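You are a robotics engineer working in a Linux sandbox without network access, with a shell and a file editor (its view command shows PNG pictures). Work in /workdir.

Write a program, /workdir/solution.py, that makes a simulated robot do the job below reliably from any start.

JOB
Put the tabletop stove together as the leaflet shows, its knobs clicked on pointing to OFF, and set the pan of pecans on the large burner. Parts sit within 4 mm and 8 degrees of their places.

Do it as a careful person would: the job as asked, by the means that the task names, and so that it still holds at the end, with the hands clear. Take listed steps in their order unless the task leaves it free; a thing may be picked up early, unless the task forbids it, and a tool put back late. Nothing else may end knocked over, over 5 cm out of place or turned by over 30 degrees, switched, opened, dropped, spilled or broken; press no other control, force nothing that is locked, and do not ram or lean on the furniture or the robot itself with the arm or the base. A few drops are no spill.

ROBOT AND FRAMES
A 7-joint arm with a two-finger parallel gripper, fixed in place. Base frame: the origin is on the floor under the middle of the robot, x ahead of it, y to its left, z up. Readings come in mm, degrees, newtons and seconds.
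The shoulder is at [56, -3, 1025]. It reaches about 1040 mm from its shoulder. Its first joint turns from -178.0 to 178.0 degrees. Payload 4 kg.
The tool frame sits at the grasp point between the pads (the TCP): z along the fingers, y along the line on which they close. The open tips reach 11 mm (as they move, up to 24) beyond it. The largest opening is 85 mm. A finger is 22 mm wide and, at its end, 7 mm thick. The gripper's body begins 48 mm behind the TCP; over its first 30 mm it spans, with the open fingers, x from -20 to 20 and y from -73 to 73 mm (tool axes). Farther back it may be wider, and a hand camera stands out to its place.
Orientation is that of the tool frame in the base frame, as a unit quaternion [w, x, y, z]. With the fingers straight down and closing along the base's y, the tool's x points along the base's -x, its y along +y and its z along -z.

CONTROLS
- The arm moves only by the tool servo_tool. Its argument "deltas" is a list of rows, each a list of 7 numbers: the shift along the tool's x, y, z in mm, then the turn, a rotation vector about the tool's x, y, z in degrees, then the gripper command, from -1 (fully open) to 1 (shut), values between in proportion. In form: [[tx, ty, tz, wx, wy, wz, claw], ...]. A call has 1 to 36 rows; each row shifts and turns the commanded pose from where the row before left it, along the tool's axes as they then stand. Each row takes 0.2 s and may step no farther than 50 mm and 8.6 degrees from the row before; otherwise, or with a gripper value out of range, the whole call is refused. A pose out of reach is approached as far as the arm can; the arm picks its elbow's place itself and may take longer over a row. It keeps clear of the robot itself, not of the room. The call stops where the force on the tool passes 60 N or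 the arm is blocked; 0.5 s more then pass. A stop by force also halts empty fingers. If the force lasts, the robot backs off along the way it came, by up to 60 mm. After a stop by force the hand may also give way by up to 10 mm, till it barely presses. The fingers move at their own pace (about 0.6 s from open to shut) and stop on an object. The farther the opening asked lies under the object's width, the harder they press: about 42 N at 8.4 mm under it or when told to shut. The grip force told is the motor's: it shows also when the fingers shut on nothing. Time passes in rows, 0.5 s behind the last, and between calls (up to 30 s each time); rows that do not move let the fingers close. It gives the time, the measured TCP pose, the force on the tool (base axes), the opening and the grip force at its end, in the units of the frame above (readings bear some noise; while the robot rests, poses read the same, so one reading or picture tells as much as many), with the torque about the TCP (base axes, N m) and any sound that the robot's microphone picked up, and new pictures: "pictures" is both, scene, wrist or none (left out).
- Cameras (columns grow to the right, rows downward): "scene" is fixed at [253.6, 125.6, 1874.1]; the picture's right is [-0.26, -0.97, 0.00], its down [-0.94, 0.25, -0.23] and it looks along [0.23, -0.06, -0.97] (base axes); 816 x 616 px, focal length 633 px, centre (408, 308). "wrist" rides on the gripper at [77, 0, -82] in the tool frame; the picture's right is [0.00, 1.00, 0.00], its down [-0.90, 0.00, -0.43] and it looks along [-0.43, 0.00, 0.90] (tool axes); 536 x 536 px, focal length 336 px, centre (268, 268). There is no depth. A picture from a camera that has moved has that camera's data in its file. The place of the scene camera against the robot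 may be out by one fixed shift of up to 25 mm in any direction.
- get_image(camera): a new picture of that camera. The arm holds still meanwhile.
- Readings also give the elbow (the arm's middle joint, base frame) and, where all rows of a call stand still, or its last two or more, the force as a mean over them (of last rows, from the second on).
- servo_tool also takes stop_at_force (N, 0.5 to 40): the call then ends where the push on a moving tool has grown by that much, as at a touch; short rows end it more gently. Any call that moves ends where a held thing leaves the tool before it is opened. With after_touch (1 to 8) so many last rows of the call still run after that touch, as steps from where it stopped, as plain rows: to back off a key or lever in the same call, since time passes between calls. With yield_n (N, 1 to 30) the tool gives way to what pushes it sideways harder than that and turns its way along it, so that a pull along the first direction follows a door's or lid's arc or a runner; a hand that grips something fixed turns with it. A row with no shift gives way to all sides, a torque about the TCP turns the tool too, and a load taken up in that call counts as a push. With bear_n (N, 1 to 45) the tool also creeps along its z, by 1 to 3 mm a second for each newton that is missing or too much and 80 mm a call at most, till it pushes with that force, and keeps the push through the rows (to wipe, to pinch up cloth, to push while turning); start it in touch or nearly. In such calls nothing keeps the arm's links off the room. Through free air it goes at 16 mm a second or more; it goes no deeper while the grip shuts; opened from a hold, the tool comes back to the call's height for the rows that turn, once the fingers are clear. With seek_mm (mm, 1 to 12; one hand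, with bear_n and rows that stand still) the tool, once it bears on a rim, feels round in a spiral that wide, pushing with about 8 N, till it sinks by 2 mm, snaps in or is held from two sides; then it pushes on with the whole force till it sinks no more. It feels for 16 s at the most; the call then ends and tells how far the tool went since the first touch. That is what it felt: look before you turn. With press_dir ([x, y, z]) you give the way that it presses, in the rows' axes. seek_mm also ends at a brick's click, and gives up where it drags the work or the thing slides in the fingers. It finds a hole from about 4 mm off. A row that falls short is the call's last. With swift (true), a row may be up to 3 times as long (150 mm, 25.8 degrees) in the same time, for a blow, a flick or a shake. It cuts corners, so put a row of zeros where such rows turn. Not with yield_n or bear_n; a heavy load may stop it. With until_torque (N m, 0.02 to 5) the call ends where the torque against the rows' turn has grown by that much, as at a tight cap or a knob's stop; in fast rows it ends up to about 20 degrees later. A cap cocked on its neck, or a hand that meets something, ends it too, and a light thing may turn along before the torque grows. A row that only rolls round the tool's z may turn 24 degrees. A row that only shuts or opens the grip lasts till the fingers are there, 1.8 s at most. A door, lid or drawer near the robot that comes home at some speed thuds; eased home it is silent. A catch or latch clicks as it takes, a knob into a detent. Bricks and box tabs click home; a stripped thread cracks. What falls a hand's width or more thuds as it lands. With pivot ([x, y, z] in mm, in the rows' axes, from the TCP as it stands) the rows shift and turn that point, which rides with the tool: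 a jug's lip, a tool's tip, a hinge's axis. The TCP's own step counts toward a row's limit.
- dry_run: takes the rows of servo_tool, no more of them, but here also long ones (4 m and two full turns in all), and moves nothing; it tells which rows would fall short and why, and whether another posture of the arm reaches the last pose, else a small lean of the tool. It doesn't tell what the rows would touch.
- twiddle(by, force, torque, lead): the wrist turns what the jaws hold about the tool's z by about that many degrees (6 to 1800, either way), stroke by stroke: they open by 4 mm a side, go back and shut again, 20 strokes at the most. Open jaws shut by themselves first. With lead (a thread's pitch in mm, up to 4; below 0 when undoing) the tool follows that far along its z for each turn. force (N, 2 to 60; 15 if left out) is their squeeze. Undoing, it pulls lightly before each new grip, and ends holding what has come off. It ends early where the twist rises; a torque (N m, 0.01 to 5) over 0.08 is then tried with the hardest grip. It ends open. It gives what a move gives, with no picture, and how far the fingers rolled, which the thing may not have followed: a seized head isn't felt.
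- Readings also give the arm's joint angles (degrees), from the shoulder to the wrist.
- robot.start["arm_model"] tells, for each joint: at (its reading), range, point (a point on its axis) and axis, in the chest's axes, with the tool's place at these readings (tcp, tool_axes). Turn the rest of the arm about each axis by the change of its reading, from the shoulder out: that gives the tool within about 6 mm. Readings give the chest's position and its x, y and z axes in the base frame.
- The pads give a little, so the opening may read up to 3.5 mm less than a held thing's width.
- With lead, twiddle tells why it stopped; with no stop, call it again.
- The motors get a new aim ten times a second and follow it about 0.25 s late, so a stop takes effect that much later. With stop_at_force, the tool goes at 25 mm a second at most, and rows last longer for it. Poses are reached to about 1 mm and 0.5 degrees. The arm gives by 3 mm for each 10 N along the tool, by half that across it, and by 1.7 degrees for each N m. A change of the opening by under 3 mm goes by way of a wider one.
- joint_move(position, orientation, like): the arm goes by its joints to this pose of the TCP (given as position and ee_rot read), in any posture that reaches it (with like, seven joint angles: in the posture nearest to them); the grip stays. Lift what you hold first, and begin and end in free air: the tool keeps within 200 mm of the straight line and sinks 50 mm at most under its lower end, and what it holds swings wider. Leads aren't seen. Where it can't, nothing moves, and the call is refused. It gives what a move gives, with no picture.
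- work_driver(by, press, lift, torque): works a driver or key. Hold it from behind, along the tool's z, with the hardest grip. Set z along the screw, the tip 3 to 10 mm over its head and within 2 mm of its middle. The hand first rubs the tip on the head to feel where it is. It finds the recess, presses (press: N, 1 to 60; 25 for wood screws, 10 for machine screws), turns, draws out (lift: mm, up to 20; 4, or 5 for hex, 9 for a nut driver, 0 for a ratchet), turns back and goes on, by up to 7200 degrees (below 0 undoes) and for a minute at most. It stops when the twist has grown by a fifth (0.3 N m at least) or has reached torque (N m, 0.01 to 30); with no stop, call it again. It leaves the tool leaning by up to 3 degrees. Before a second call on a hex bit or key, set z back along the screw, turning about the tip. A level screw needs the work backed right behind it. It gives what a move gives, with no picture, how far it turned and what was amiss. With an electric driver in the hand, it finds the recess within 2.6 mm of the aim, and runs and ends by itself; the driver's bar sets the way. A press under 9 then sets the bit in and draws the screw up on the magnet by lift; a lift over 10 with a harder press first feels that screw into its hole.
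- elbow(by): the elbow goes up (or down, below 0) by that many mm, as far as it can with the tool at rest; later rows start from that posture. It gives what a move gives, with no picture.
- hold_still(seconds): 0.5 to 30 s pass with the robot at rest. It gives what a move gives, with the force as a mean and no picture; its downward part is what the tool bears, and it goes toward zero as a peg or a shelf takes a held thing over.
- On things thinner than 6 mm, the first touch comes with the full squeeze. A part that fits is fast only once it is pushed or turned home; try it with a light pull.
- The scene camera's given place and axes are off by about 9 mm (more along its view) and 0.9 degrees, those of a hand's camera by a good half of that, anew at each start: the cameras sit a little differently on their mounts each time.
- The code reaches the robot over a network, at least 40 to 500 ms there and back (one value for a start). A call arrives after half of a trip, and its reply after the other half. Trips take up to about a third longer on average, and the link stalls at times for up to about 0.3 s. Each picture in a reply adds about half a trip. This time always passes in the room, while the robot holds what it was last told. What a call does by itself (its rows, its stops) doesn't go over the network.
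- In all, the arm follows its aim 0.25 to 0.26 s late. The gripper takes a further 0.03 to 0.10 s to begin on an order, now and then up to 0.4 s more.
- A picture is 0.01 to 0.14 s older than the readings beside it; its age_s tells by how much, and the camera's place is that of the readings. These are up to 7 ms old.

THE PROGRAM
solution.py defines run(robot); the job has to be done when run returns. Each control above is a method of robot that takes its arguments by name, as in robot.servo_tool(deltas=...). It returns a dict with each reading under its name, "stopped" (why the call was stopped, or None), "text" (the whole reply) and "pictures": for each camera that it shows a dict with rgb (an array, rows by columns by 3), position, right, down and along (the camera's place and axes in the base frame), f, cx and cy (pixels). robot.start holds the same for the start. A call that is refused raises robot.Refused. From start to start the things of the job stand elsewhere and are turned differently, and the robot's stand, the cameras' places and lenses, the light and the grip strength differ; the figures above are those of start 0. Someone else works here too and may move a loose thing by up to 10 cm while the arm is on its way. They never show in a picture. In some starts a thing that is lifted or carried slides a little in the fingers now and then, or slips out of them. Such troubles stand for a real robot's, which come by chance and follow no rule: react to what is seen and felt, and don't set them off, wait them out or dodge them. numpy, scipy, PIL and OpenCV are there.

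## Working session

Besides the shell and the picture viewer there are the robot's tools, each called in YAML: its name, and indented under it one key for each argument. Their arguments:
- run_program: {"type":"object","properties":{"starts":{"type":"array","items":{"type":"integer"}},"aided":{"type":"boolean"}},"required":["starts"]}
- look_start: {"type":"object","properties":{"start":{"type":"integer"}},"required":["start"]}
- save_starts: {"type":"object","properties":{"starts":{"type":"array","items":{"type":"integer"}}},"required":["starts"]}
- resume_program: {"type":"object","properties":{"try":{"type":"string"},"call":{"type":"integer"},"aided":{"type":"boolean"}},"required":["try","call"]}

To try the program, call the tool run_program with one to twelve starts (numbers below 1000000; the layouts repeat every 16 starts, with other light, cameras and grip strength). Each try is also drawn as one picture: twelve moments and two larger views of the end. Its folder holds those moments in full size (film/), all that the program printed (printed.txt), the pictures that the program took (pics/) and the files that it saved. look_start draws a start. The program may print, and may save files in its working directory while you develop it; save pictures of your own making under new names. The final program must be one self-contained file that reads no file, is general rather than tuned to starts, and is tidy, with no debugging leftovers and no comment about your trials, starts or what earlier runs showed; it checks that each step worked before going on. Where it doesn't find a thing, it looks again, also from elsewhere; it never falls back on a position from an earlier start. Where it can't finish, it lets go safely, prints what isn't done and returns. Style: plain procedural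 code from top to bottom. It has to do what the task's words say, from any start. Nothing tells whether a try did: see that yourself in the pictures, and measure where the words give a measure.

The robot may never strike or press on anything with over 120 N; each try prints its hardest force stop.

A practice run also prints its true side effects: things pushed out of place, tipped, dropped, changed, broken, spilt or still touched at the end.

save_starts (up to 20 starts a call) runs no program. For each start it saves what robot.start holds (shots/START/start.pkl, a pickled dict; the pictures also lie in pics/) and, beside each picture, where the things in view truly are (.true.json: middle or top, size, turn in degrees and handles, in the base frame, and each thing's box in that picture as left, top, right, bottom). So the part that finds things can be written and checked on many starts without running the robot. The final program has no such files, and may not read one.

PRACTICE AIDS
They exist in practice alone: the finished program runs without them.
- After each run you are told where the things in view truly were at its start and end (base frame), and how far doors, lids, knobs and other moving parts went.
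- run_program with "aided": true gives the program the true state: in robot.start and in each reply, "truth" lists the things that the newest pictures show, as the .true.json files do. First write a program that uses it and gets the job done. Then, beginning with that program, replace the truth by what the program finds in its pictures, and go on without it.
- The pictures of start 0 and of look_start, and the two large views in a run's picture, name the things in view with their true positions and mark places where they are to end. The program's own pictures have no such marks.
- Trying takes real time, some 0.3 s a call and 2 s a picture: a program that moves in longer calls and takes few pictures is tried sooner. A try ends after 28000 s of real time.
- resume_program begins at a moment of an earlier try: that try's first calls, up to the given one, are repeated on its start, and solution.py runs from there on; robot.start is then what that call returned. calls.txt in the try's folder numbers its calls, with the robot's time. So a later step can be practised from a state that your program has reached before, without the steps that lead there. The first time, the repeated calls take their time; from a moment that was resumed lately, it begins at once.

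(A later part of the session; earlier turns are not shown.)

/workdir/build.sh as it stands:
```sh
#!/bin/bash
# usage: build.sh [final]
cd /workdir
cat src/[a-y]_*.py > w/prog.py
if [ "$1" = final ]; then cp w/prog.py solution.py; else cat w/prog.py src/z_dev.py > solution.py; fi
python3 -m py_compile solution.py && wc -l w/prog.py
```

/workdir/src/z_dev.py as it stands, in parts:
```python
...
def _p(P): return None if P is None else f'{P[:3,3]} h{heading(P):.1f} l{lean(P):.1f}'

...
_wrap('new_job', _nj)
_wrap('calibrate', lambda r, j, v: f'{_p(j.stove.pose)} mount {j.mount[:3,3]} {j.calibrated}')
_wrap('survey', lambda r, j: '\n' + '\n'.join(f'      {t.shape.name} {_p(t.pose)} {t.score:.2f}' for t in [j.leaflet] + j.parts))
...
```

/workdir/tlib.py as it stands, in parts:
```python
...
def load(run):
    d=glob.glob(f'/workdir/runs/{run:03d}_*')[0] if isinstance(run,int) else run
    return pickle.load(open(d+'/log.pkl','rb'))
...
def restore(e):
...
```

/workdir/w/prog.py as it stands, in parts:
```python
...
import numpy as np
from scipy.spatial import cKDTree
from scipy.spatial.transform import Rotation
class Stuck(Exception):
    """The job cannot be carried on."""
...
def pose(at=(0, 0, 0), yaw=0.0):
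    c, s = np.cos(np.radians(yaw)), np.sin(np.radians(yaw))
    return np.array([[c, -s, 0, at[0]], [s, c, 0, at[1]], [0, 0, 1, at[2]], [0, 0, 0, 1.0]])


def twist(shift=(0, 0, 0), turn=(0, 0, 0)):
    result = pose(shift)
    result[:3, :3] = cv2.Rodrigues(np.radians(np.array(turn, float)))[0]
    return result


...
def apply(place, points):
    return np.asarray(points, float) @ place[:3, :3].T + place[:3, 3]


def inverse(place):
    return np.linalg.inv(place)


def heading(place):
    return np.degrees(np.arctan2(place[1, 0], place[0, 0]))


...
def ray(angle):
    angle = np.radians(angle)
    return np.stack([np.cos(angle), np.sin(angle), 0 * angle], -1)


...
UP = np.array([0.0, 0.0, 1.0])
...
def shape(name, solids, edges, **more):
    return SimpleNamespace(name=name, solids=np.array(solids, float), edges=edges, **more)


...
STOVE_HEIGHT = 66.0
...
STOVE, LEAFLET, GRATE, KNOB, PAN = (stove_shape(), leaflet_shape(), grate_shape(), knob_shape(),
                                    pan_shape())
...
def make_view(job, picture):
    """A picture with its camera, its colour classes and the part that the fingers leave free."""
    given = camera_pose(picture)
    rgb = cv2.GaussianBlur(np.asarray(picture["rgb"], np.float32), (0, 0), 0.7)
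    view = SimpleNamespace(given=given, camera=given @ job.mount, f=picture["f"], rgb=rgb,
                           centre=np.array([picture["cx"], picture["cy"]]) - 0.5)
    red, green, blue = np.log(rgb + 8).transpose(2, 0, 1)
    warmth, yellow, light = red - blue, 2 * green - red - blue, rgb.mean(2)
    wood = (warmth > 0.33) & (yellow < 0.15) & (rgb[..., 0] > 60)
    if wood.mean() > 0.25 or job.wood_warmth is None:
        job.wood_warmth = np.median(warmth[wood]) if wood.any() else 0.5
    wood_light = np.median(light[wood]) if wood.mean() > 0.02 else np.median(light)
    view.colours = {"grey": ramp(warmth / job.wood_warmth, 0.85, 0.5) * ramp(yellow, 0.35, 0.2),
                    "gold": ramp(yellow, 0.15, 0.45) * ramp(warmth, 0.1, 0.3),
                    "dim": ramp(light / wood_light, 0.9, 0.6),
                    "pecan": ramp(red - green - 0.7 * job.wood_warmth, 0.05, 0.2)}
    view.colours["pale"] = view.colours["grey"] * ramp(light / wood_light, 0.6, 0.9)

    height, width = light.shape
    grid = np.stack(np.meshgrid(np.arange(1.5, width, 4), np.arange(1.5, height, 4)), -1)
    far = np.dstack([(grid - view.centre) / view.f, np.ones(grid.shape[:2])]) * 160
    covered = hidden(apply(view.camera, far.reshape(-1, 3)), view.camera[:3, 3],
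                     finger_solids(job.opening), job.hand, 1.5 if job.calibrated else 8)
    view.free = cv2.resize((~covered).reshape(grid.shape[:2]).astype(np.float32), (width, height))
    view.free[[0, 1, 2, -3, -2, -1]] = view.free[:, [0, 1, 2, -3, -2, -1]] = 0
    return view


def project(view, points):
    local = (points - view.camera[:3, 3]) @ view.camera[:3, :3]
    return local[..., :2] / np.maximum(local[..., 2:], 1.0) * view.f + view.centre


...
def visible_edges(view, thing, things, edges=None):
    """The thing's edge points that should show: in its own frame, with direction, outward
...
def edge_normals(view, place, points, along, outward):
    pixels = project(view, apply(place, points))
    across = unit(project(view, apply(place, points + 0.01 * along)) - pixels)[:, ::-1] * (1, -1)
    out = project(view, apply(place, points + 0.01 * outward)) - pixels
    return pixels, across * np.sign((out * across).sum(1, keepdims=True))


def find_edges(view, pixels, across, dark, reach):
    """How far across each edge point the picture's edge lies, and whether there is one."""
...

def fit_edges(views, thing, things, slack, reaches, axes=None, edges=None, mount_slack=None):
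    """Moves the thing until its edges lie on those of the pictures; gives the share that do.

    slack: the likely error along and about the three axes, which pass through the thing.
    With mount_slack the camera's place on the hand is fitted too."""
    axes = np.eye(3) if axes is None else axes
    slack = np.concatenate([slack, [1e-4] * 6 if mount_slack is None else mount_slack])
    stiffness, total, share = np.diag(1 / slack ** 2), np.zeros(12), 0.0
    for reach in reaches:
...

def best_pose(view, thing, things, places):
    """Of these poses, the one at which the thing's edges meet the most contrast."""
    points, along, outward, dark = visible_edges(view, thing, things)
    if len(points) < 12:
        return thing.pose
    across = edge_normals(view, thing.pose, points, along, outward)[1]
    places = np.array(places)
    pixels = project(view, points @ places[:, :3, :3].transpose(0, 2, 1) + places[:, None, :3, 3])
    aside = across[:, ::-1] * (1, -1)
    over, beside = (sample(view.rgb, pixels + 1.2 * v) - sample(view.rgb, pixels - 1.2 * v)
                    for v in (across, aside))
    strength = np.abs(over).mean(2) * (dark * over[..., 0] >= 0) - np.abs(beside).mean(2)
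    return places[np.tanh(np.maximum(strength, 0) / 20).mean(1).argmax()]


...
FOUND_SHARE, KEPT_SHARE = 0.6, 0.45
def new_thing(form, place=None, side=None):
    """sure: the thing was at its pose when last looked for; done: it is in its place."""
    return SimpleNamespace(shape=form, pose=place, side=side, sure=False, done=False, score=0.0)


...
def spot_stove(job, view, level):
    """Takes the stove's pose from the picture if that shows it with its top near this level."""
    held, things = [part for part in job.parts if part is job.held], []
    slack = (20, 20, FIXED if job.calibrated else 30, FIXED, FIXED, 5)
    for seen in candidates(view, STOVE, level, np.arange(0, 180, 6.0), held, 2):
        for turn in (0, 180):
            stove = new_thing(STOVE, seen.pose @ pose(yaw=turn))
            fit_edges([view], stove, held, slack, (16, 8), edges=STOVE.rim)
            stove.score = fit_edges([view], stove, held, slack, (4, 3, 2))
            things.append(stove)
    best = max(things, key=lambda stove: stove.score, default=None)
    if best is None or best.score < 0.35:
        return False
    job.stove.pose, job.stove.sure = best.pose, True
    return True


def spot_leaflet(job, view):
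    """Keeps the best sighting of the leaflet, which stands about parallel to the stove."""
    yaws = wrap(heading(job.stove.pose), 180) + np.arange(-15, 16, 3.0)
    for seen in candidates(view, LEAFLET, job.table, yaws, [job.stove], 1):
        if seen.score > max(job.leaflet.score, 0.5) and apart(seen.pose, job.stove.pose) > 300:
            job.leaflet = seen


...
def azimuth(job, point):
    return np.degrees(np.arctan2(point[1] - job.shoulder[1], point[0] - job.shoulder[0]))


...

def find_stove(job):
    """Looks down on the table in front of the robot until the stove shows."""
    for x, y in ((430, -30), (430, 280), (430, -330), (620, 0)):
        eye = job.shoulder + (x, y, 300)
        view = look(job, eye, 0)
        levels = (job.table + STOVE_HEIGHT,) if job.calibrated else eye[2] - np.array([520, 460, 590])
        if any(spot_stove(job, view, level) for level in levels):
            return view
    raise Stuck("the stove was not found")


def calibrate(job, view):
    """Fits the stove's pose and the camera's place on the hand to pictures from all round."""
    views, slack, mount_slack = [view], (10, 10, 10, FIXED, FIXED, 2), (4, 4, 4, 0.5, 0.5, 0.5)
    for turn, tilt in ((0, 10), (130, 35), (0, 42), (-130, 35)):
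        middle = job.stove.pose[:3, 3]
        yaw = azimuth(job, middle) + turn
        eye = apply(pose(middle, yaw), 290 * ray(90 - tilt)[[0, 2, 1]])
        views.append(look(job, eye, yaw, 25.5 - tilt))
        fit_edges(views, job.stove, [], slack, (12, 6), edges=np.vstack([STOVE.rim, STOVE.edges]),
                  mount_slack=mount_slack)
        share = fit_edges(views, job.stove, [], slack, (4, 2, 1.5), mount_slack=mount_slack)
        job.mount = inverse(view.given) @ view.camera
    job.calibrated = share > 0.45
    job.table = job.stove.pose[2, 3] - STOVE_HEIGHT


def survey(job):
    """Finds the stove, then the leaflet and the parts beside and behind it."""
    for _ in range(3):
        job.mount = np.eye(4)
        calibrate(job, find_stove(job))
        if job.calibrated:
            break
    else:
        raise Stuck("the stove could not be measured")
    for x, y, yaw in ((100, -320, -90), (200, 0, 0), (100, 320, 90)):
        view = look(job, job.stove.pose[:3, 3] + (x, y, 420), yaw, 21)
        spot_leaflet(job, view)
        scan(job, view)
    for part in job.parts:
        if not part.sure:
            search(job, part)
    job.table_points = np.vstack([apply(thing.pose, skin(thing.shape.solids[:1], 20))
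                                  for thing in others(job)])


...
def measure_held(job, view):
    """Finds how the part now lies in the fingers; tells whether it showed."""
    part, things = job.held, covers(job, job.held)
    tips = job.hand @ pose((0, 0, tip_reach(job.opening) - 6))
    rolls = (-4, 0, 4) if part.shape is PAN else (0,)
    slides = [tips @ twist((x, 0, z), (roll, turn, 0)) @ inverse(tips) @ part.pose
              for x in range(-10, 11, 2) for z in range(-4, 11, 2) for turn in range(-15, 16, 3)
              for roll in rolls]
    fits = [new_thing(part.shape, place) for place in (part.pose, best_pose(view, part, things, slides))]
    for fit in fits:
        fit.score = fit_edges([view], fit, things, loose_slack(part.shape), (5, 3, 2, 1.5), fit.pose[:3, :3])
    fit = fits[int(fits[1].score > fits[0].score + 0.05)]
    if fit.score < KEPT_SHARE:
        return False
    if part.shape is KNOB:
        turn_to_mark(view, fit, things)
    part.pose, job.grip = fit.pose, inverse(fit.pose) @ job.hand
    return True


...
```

View /workdir/w/o.png

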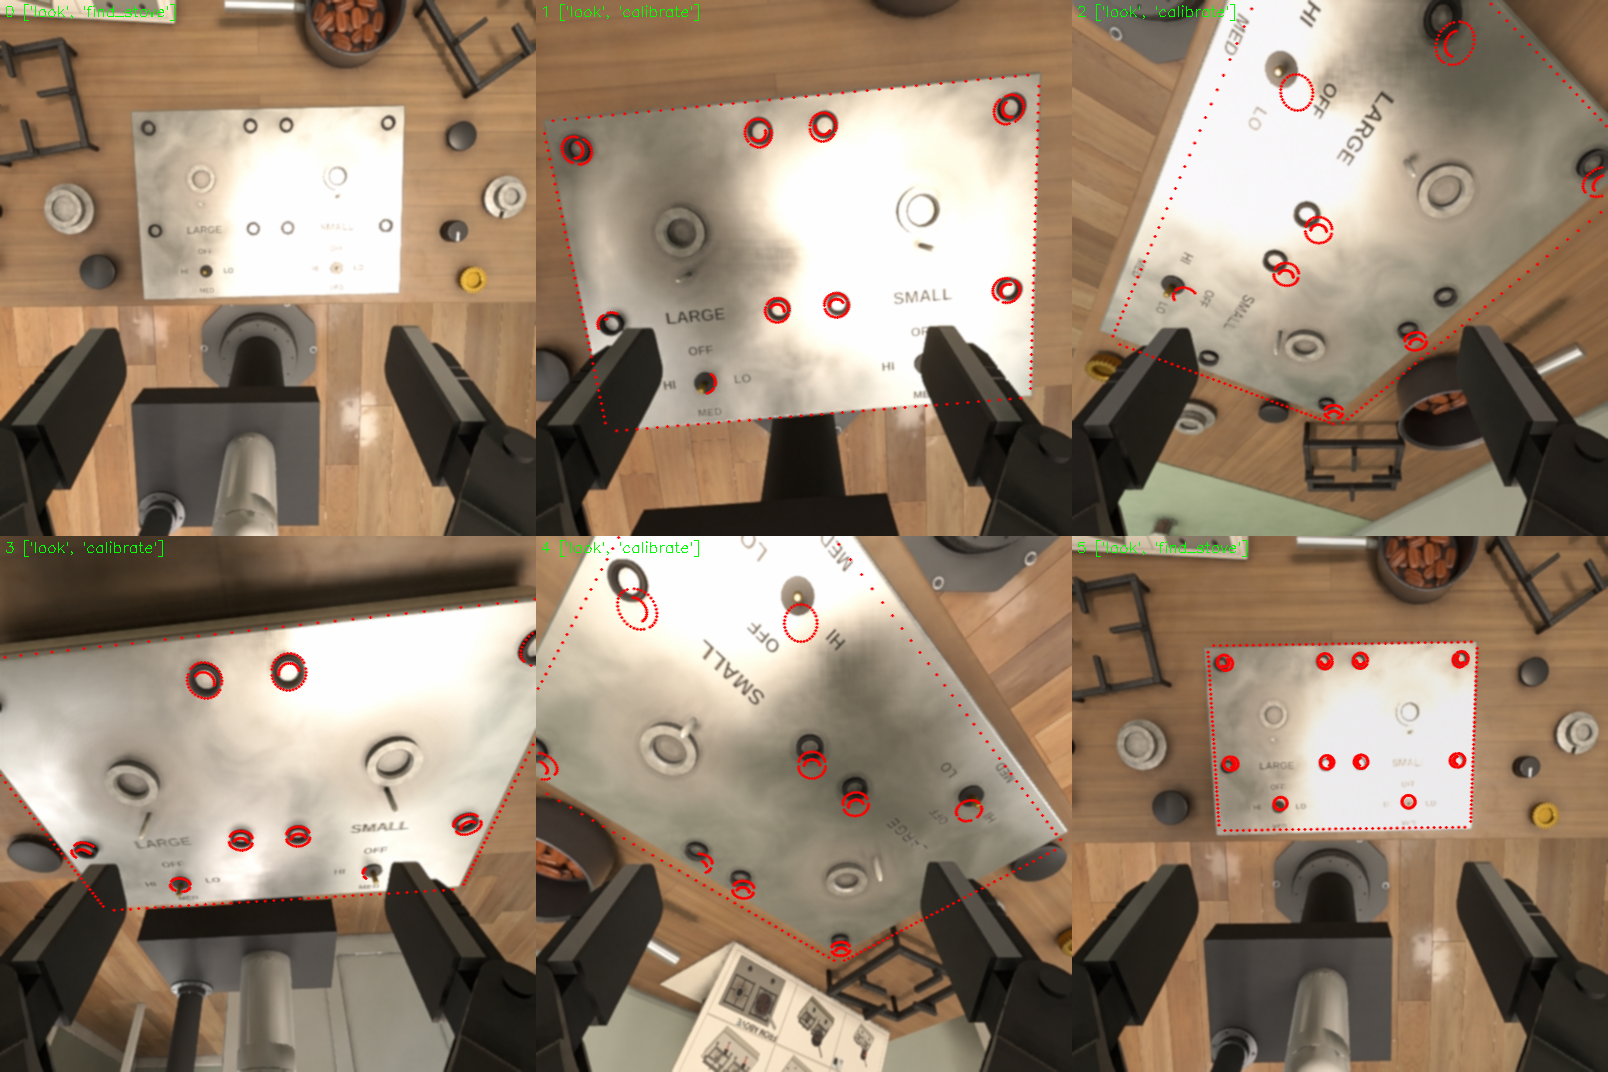

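```bash
cd /workdir && python3 - <<'E'
s=open('src/b_see.py').read()
a=s.index('def fit_edges('); b=s.index('def best_pose(')
s=s[:a]+'''def fit_edges(view, thing, things, slack, reaches, edges=None):
    """Moves the thing until its edges lie on those of the picture; gives the share that do.

    slack: the likely error along and about the thing's axes. reaches: how many pixels far
    edges are looked for in each round."""
    stiffness, total, share = np.diag(1 / np.square(slack, dtype=float)), np.zeros(6), 0.0
    pivot = UP * thing.shape.level
    for reach in reaches:
        points, along, outward, dark = visible_edges(view, thing, things, edges)
        if len(points) < 20:
            return 0.0
        pixels, across = edge_normals(view, thing.pose, points, along, outward)
        offsets, found = find_edges(view, pixels, across, dark, reach)
        relative = inverse(view.camera) @ thing.pose
        local = apply(relative, points)
        scale = view.f / local[:, 2]
        slant = (across * local[:, :2]).sum(1) / local[:, 2]
        push = np.column_stack([across, -slant]) * scale[:, None] @ relative[:3, :3]
        slopes, step = np.hstack([push, np.radians(np.cross(points - pivot, push))]), np.zeros(6)
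        for width in np.geomspace(reach / 2, max(0.35, reach / 8), 6):
            weight = found / (1 + ((offsets - slopes @ step) / width) ** 2)
            step = np.linalg.solve(slopes.T @ (slopes * weight[:, None]) + stiffness,
                                   slopes.T @ (weight * offsets) - stiffness @ total)
        total += step
        thing.pose = thing.pose @ twist(pivot + step[:3], step[3:]) @ pose(-pivot)
        share = np.mean(found & (np.abs(offsets - slopes @ step) < np.maximum(0.7, 0.45 * scale)))
    return share


'''+s[b:]
open('src/b_see.py','w').write(s)
import re
for f in ('src/c_find.py','src/e_job.py'):
    s=open(f).read().replace('fit_edges([view], ','fit_edges(view, ').replace(', fit.pose[:3, :3])',')')
    open(f,'w').write(s)
s=open('src/e_job.py').read()
a=s.index('def calibrate('); b=s.index('def survey(')
s=s[:a]+'''def fit_mount(job, sights):
    """Fits the camera's place on the hand and the stove's pose to (view, points, pixels)."""
    start = job.stove.pose

    def errors(x):
        place, misses = start @ pose(x[6:9], x[9]), [x[:6] / (1, 1, 1, 0.15, 0.15, 0.15) / 4]
        for view, points, pixels in sights:
            view.camera = view.given @ twist(x[:3], x[3:6])
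            misses.append((project(view, apply(place, points)) - pixels).ravel())
        return np.concatenate(misses)

    best = least_squares(errors, np.zeros(10), loss="soft_l1", diff_step=None)
    job.mount, job.stove.pose = twist(best.x[:3], best.x[3:6]), start @ pose(best.x[6:9], best.x[9])
    return np.sqrt(np.mean(best.fun ** 2))


def calibrate(job):
    """Measures the stove from all round, and with it how the camera sits on the hand."""
    sights, error = [], np.inf
    for turn, tilt in ((0, 10), (130, 35), (0, 42), (-130, 35)):
        middle = job.stove.pose[:3, 3]
        yaw = azimuth(job, middle) + turn
        view = look(job, apply(pose(middle, yaw), 290 * ray(90 - tilt)[[0, 2, 1]]), yaw, 25.5 - tilt)
        seen = stove_near(view, job.stove.pose, [], (10, 10, 10, 1, 1, 1))
        if seen.score > KEPT_SHARE:
            points = visible_edges(view, seen, [])[0]
            sights.append((view, points, project(view, apply(seen.pose, points))))
            error = fit_mount(job, sights)
    job.calibrated = len(sights) == 4 and error < 0.8
    job.table = job.stove.pose[2, 3] - STOVE_HEIGHT


'''+s[b:]
s=s.replace("        calibrate(job, find_stove(job))","        find_stove(job)\n        calibrate(job)").replace("            return view\n    raise Stuck(\"the stove was not found\")","            return\n    raise Stuck(\"the stove was not found\")")
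s=s.replace(', diff_step=None','')
open('src/e_job.py','w').write(s)
s=open('src/c_find.py').read()
s=s.replace('''def spot_leaflet(''','''def stove_near(view, place, things, slack):
    """The stove as the picture shows it, within some 25 mm of this pose."""
    seen, steps = new_thing(STOVE, place), np.arange(-26, 27, 2)
    seen.pose = best_pose(view, seen, things, [place @ pose((x, y, 0)) for x in steps for y in steps])
    fit_edges(view, seen, things, slack, (8, 5), np.vstack([STOVE.rim, STOVE.edges]))
    seen.score = fit_edges(view, seen, things, slack, (4, 3, 2, 1.5))
    return seen


def spot_leaflet(''')
open('src/c_find.py','w').write(s)
s=open('src/a_shapes.py').read()
s=s.replace("from scipy.spatial import cKDTree","from scipy.optimize import least_squares\nfrom scipy.spatial import cKDTree")
open('src/a_shapes.py','w').write(s)
s=open('src/z_dev.py').read()
s=s.replace("lambda r, j, v: f'{_p(j.stove.pose)} mount {j.mount[:3,3]} {j.calibrated}')","lambda r, j: f'{_p(j.stove.pose)} mount {j.mount[:3,3]} {j.calibrated}')\n_wrap('fit_mount', lambda r, j, s: f'{r:.2f} {len(s)}')")
open('src/z_dev.py','w').write(s)
E
./build.sh; cat > t14.py <<'E'
from tlib import *
import prog
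L=load(8)['views']
for k in (0,5,10):
    job,v=restore(L[k]); job.mount=np.eye(4); v=make_view(job,L[k]['pic']); t=time.time(); print(spot_stove(job,v,805),job.stove.pose[:3,3],time.time()-t)
    it=iter(L[k+1:k+5])
    def look(job,*a):
        e=next(it); j2,_=restore(e); job.hand=j2.hand; return make_view(job,e['pic'])
    prog.look=look
    of=prog.fit_mount
    def fm(j,s): r=of(j,s); print('  ',len(s),round(r,2),j.stove.pose[:3,3],heading(j.stove.pose).round(2),j.mount[:3,3]); return r
    prog.fit_mount=fm; calibrate(job); prog.fit_mount=of; print(job.calibrated,time.time()-t)
E
python3 t14.py
```

```text
1209 w/prog.py
True [518.02 -35.19 812.52] 2.002297878265381
   1 0.02 [518.71 -38.32 813.62] 1.08 [ 0.  0. -0.]
   2 0.17 [512.78 -40.51 813.9 ] 0.84 [2.84 7.26 1.24]
   3 0.22 [514.39 -41.2  806.66] 0.5 [4.57 4.45 7.96]
   4 0.2 [514.34 -41.21 806.66] 0.47 [4.43 4.4  8.04]
True 11.170381784439087
True [518.58 -35.11 812.63] 1.2790782451629639
   1 0.02 [518.52 -38.05 813.55] 1.06 [-0. -0. -0.]
   2 0.17 [512.75 -40.49 813.83] 0.77 [3.13 7.28 1.24]
   3 0.19 [514.4  -41.25 806.35] 0.49 [4.71 4.28 8.28]
   4 0.18 [514.44 -41.24 806.29] 0.43 [4.84 4.05 8.28]
True 6.187551021575928
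True [518.3  -35.18 812.81] 1.6072454452514648
   1 0.02 [518.57 -37.59 813.42] 1.07 [ 0. -0. -0.]
   2 0.19 [512.91 -40.29 813.77] 0.84 [3.36 7.17 1.2 ]
   3 0.2 [514.47 -41.14 806.27] 0.6 [4.5  4.17 8.15]
   4 0.21 [514.36 -41.17 806.28] 0.64 [4.17 4.18 8.19]
True 7.8583900928497314
```

run_program:
  starts: [0]
  aided: true

```text
start 0: the program ran to its end; ended at 523 s after 200 calls; force stops 0; side effects: none; picture: runs/009_start0/film.png
truly, at the start (base frame, mm): tabletop stove middle [514.0, -40.0, 787.0], turned -89.0 degrees; large burner base middle [515.0, 293.0, 753.0], turned 166.0 degrees; large flame ring middle [430.0, 454.0, 749.0], turned -32.0 degrees; large burner cap middle [409.0, 253.0, 747.0], turned -94.0 degrees; burner grate middle [673.0, 329.0, 769.0], turned 9.0 degrees; small burner base middle [527.0, -433.0, 753.0], turned -100.0 degrees; small flame ring middle [389.0, -386.0, 749.0], turned 99.0 degrees; small burner cap middle [625.0, -354.0, 747.0], turned -83.0 degrees; burner grate middle [793.0, -379.0, 769.0], turned -55.0 degrees; pecan pan middle [794.0, -107.0, 781.0], turned 93.0 degrees; stove knob middle [514.0, 430.0, 752.0], turned 18.0 degrees; stove knob middle [472.0, -350.0, 752.0], turned 89.0 degrees
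truly, at the end (base frame, mm): tabletop stove middle [514.0, -40.0, 787.0], turned -89.0 degrees; burner grate middle [554.0, 60.0, 835.0], turned -89.0 degrees; small burner base middle [555.0, -140.0, 819.0], turned -89.0 degrees; small flame ring middle [555.0, -140.0, 835.0], turned 145.0 degrees; small burner cap middle [554.0, -141.0, 845.0], turned -68.0 degrees; burner grate middle [555.0, -139.0, 835.0], turned 1.0 degrees; pecan pan middle [579.0, 111.0, 905.0], turned 64.0 degrees; stove knob middle [416.0, 58.0, 821.0], turned -91.0 degrees; stove knob middle [418.0, -142.0, 821.0], turned -88.0 degrees
asure_held True slide [ 1.5  2.1  0.5 -0.1 -0.2  0.2] op 49.3
   [123 t=346 v35] lower 0.3 off [ 0.2 -0.2  0.3 -0.3 -0.1  0.1] 
   [126 t=350 v36] sits_at True [ 0.1 -0.1 -0.1 -0.  -0.2 -0. ] sure True
   [128 t=356 v37] plan_grasp grate [ 793.2 -379.9  740. ] h34.7 l0.0 pick [-24.8  30.   -0. ] room 100 strain 10 | place [22.3 30.   0. ] room 100 strain 10
   [137 t=380 v39] measure_held True slide [-1.   0.2 -2.2 -1.  -0.1  0.3] op 48.7
   [139 t=384 v39] lower -0.9 off [ 1.3 -0.6 -0.9 -0.1 -0.2  0.2] 
   [142 t=389 v40] sits_at True [ 1.2 -0.9 -0.6 -0.3 -0.2 -0. ] sure True
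   [145 t=398 v41] plan_grasp knob [514.  428.5 740. ] h104.5 l0.0 pick [61.2  0.  -0. ] room 100 strain 2 | place [-8.9 -0.   0. ] room 16 strain 0
   [154 t=420 v43] measure_held True slide [ 1.8 -1.2  0.8  0.4 -0.1  4.7] op 38.0
   [156 t=422 v44] measure_held True slide [ 2.2 -1.   0.6  0.5 -0.1  4.9] op 38.0
   [158 t=428] ! stopped in row 17: the force on the tool changed by as much as was asked; the commanded pose now lies on the row's line, as far along as the tool got snap [413.7, 58.5, 836.0] 38.0 [-0.4, -0.2, 0.3]
   [158 t=428 v44] lower -0.0 off [-0.9 -0.9 -0.   0.5 -0.2  0.1] snap
   [161 t=432 v45] sits_at True [-1.  -0.4 -0.   1.4 -0.2  0.3] sure True
   [164 t=440 v46] plan_grasp knob [ 471.8 -350.2  740. ] h-179.5 l0.0 pick [-109.1   -0.    -0. ] room 41 strain 3 | place [52. -0.  0.] room 16 strain 2
   [173 t=468 v48] measure_held True slide [-0.8 -1.5  0.5 -0.7  0.  -4.2] op 38.1
   [175 t=470 v49] measure_held True slide [-0.9 -1.4  0.3 -0.6 -0.1 -3.4] op 38.1
   [177 t=476] ! stopped in row 19: the force on the tool changed by as much as was asked; the commanded pose now lies on the row's line, as far along as the tool got snap [419.2, -141.3, 836.3] 38.1 [0.8, -2.0, 0.1]
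   [177 t=476 v49] lower -0.1 off [ 0.4 -1.  -0.1 -0.6 -0.2 -0.3] snap
   [180 t=480 v50] sits_at True [ 0.5 -0.7 -0.5  1.4 -0.1  3. ] sure True
   [182 t=486 v51] plan_grasp pan [ 797.4 -166.1  740. ] h93.2 l0.0 pick [74.5  0.  -5.5] room 29 strain 4 | place [16.  -0.  -5.5] room 100 strain 0
   [190 t=507 v53] measure_held True slide [ 2.3  3.  -3.4  3.5 -1.1 -0.6] op 5.0
   [194 t=511 v54] measure_held True slide [ 2.7  2.9 -3.4  3.3 -1.4 -0.6] op 5.0
   [196 t=516 v54] lower 1.1 off [-0.8 -0.2  1.1  0.  -0.  -0.2] 
   [199 t=520 v55] sits_at True [-0.4 -0.3  1.3 -0.1 -0.7 -0. ] sure True
The stove is together and the pan stands on the large burner.
calls 200 views 56 sim time 523.3 cpu 79
```

View /workdir/runs/009_start0/film.png

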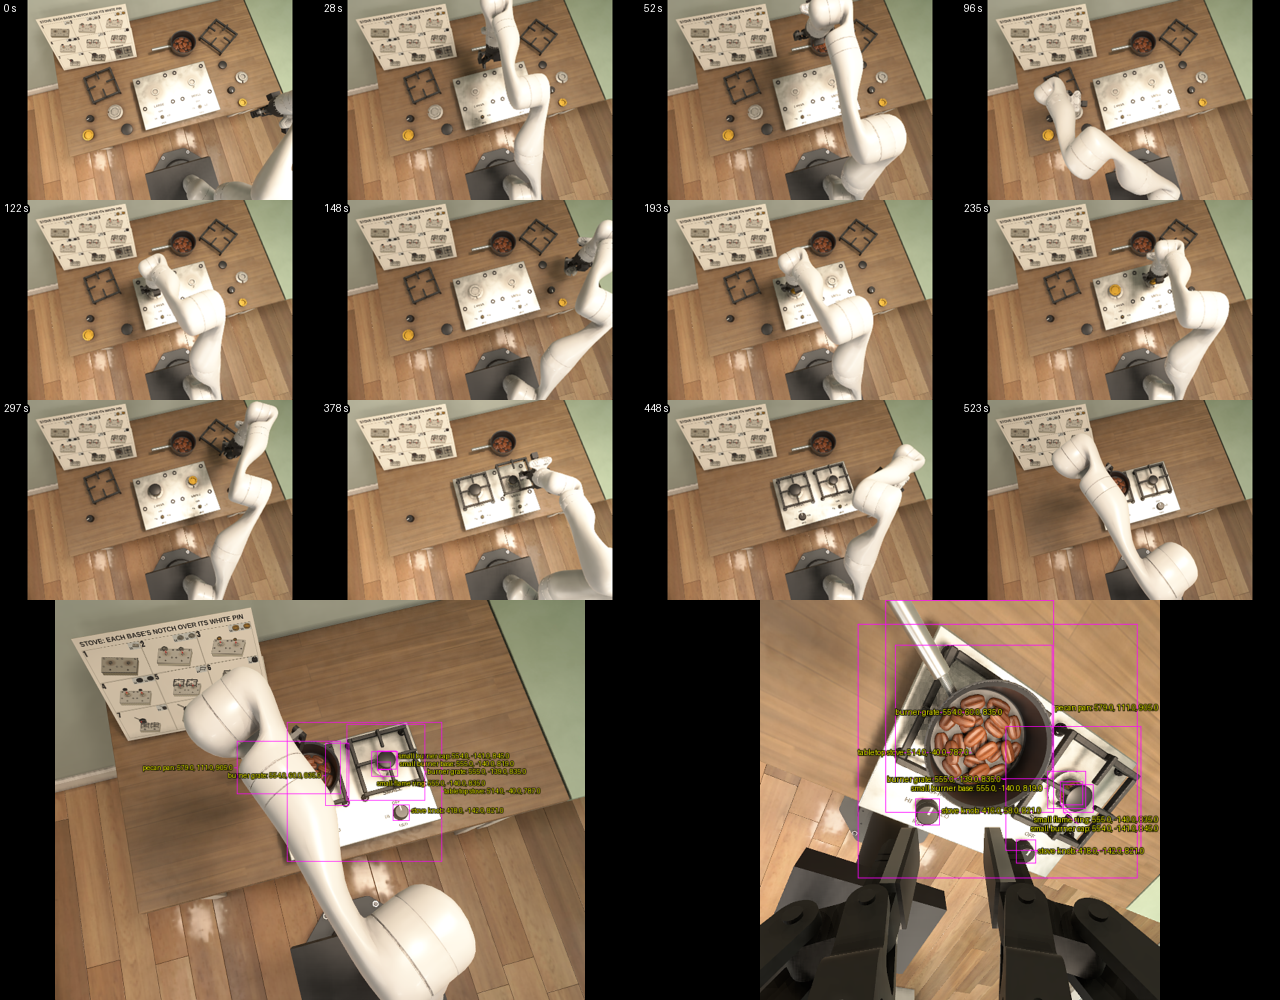

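```bash
cd /workdir && head -70 runs/009_start0/printed.txt | cut -c1-220
```

```text
   [4 t=14 v1] fit_mount 0.02 1
   [6 t=21 v2] fit_mount 0.14 2
   [8 t=28 v3] fit_mount 0.19 3
   [10 t=34 v4] fit_mount 0.19 4
   [10 t=34 v4] calibrate [514.3 -41.2 806. ] h0.4 l0.0 mount [4.6 4.2 8.5] True
   [18 t=74 v8] search small flame ring [ 390.3 -386.7  740. ] h-0.0 l0.0
   [18 t=74 v8] survey 
      leaflet [811.5 316.8 740. ] h-2.6 l0.0 0.92
      large burner base [514.6 293.1 740. ] h-0.0 l0.0 0.00
      small burner base [ 527.8 -434.6  740. ] h-0.0 l0.0 0.00
      large flame ring [431.3 454.2 740. ] h-0.0 l0.0 0.00
      small flame ring [ 390.3 -386.7  740. ] h-0.0 l0.0 0.00
      large burner cap [408.2 253.3 740. ] h0.0 l0.0 0.00
      small burner cap [ 626.7 -355.9  740. ] h0.0 l0.0 0.00
      grate [ 793.8 -381.4  740. ] h34.7 l0.0 0.00
      grate [673.4 328.  740. ] h8.8 l0.0 0.00
      knob [ 472.9 -351.3  740. ] h-0.0 l0.0 0.00
      knob [514.3 430.2 740. ] h0.0 l0.0 0.00
      pan [ 796.8 -166.2  740. ] h93.1 l0.0 0.00
   [20 t=86 v9] plan_grasp large burner base [515.4 292.3 740. ] h75.7 l0.0 pick [-137.   -0.   -0.] room 19 strain 7 | place [-6.5 -0.   0. ] room 36 strain 0
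   [28 t=114 v11] measure_held True slide [ 0.7  0.7  0.2 -0.4  0.4 -0.1] op 58.0
   [30 t=121 v11] lower 0.2 off [ 1.4 -0.3  0.2 -0.2  0.2 -0.3] 
   [33 t=125 v12] sits_at True [ 1.   0.  -0.1 -0.   0.   0. ] sure True
   [35 t=131 v13] plan_grasp small burner base [ 527.  -433.8  740. ] h169.2 l0.0 pick [22.1  0.  -0. ] room 54 strain 1 | place [ 6.3 -0.   0. ] room 22 strain 0
   [44 t=153 v15] measure_held True slide [ 2.5  0.6 -0.8  0.6 -0.2 -0. ] op 43.3
   [46 t=160 v15] lower 0.2 off [-1.1 -0.8  0.2  0.2 -0.   0.1] 
   [49 t=164 v16] sits_at True [-1.1 -0.6 -0.4  0.1 -0.1  0.1] sure True
   [51 t=171 v17] plan_grasp large flame ring [431.  452.9 740. ] h-0.0 l0.0 pick [-0.7  0.   0. ] room 22 strain 0 | place [-1.5 -0.   0. ] room 33 strain 0
   [59 t=193 v19] measure_held True slide [ 1.2 -0.2 -2.9  0.1  0.1 -0.2] op 57.2
   [61 t=198 v19] lower -0.2 off [ 0.2 -0.4 -0.2  0.1  0.2  0.1] 
   [64 t=202 v20] sits_at True [-0.1 -0.6 -0.8 -0.2  0.7  0. ] sure True
   [66 t=208 v21] plan_grasp small flame ring [ 388.8 -386.5  740. ] h0.0 l0.0 pick [-0.4 -0.  -0. ] room 30 strain 0 | place [11.3 -0.   0. ] room 24 strain 0
   [74 t=230 v23] measure_held True slide [-1.6  0.2 -1.8 -1.   0.9  0.2] op 43.6
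   [76 t=235 v23] lower -0.3 off [-0.8  0.9 -0.3 -0.   0.1  0.1] 
   [79 t=239 v24] sits_at True [-0.9  1.1 -1.4  0.7  0.7  0.1] sure True
   [81 t=245 v25] plan_grasp large burner cap [409.  251.9 740. ] h-0.0 l0.0 pick [ 4.2  0.  -0. ] room 26 strain 0 | place [ 3.5 -0.   0. ] room 100 strain 0
   [89 t=265 v27] measure_held True slide [ 0.1 -1.   0.3  0.  -0.2 -0.1] op 59.2
   [91 t=270 v27] lower -0.4 off [ 0.7 -0.8 -0.4 -0.1  0.  -0.2] 
   [94 t=275 v28] sits_at True [-0.  -0.1 -1.  -0.8  0.8 -0. ] sure True
   [97 t=282 v29] plan_grasp small burner cap [ 625.3 -354.6  740. ] h-0.0 l0.0 pick [ 2.1 -0.  -0. ] room 34 strain 1 | place [ 1.3 -0.   0. ] room 100 strain 0
   [105 t=301 v31] measure_held True slide [-0.5 -1.1  1.4 -1.8 -1.   0. ] op 45.9
   [107 t=306 v31] lower 0.7 off [-0.2 -0.2  0.7 -0.3 -0.3  0.1] 
   [110 t=310 v32] sits_at True [-1.3 -0.2 -1.2  0.5  1.1  0.1] sure True
   [112 t=316 v33] plan_grasp grate [673.6 328.  740. ] h8.9 l0.0 pick [69.1  0.   0. ] room 100 strain 2 | place [-12.6  -0.    0. ] room 100 strain 0
   [121 t=341 v35] measure_held True slide [ 1.5  2.1  0.5 -0.1 -0.2  0.2] op 49.3
   [123 t=346 v35] lower 0.3 off [ 0.2 -0.2  0.3 -0.3 -0.1  0.1] 
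   [126 t=350 v36] sits_at True [ 0.1 -0.1 -0.1 -0.  -0.2 -0. ] sure True
   [128 t=356 v37] plan_grasp grate [ 793.2 -379.9  740. ] h34.7 l0.0 pick [-24.8  30.   -0. ] room 100 strain 10 | place [22.3 30.   0. ] room 100 strain 10
   [137 t=380 v39] measure_held True slide [-1.   0.2 -2.2 -1.  -0.1  0.3] op 48.7
   [139 t=384 v39] lower -0.9 off [ 1.3 -0.6 -0.9 -0.1 -0.2  0.2] 
   [142 t=389 v40] sits_at True [ 1.2 -0.9 -0.6 -0.3 -0.2 -0. ] sure True
   [145 t=398 v41] plan_grasp knob [514.  428.5 740. ] h104.5 l0.0 pick [61.2  0.  -0. ] room 100 strain 2 | place [-8.9 -0.   0. ] room 16 strain 0
   [154 t=420 v43] measure_held True slide [ 1.8 -1.2  0.8  0.4 -0.1  4.7] op 38.0
   [156 t=422 v44] measure_held True slide [ 2.2 -1.   0.6  0.5 -0.1  4.9] op 38.0
   [158 t=428] ! stopped in row 17: the force on the tool changed by as much as was asked; the commanded pose now lies on the row's line, as far along as the tool got snap [413.7, 58.5, 836.0] 38.0 [-0.4, -0.2, 0.3]
   [158 t=428 v44] lower -0.0 off [-0.9 -0.9 -0.   0.5 -0.2  0.1] snap
   [161 t=432 v45] sits_at True [-1.  -0.4 -0.   1.4 -0.2  0.3] sure True
   [164 t=440 v46] plan_grasp knob [ 471.8 -350.2  740. ] h-179.5 l0.0 pick [-109.1   -0.    -0. ] room 41 strain 3 | place [52. -0.  0.] room 16 strain 2
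   [173 t=468 v48] measure_held True slide [-0.8 -1.5  0.5 -0.7  0.  -4.2] op 38.1
   [175 t=470 v49] measure_held True slide [-0.9 -1.4  0.3 -0.6 -0.1 -3.4] op 38.1
   [177 t=476] ! stopped in row 19: the force on the tool changed by as much as was asked; the commanded pose now lies on the row's line, as far along as the tool got snap [419.2, -141.3, 836.3] 38.1 [0.8, -2.0, 0.1]
   [177 t=476 v49] lower -0.1 off [ 0.4 -1.  -0.1 -0.6 -0.2 -0.3] snap
   [180 t=480 v50] sits_at True [ 0.5 -0.7 -0.5  1.4 -0.1  3. ] sure True
   [182 t=486 v51] plan_grasp pan [ 797.4 -166.1  740. ] h93.2 l0.0 pick [74.5  0.  -5.5] room 29 strain 4 | place [16.  -0.  -5.5] room 100 strain 0
   [190 t=507 v53] measure_held True slide [ 2.3  3.  -3.4  3.5 -1.1 -0.6] op 5.0
   [194 t=511 v54] measure_held True slide [ 2.7  2.9 -3.4  3.3 -1.4 -0.6] op 5.0
   [196 t=516 v54] lower 1.1 off [-0.8 -0.2  1.1  0.  -0.  -0.2] 
   [199 t=520 v55] sits_at True [-0.4 -0.3  1.3 -0.1 -0.7 -0. ] sure True
The stove is together and the pan stands on the large burner.
calls 200 views 56 sim time 523.3 cpu 79
```

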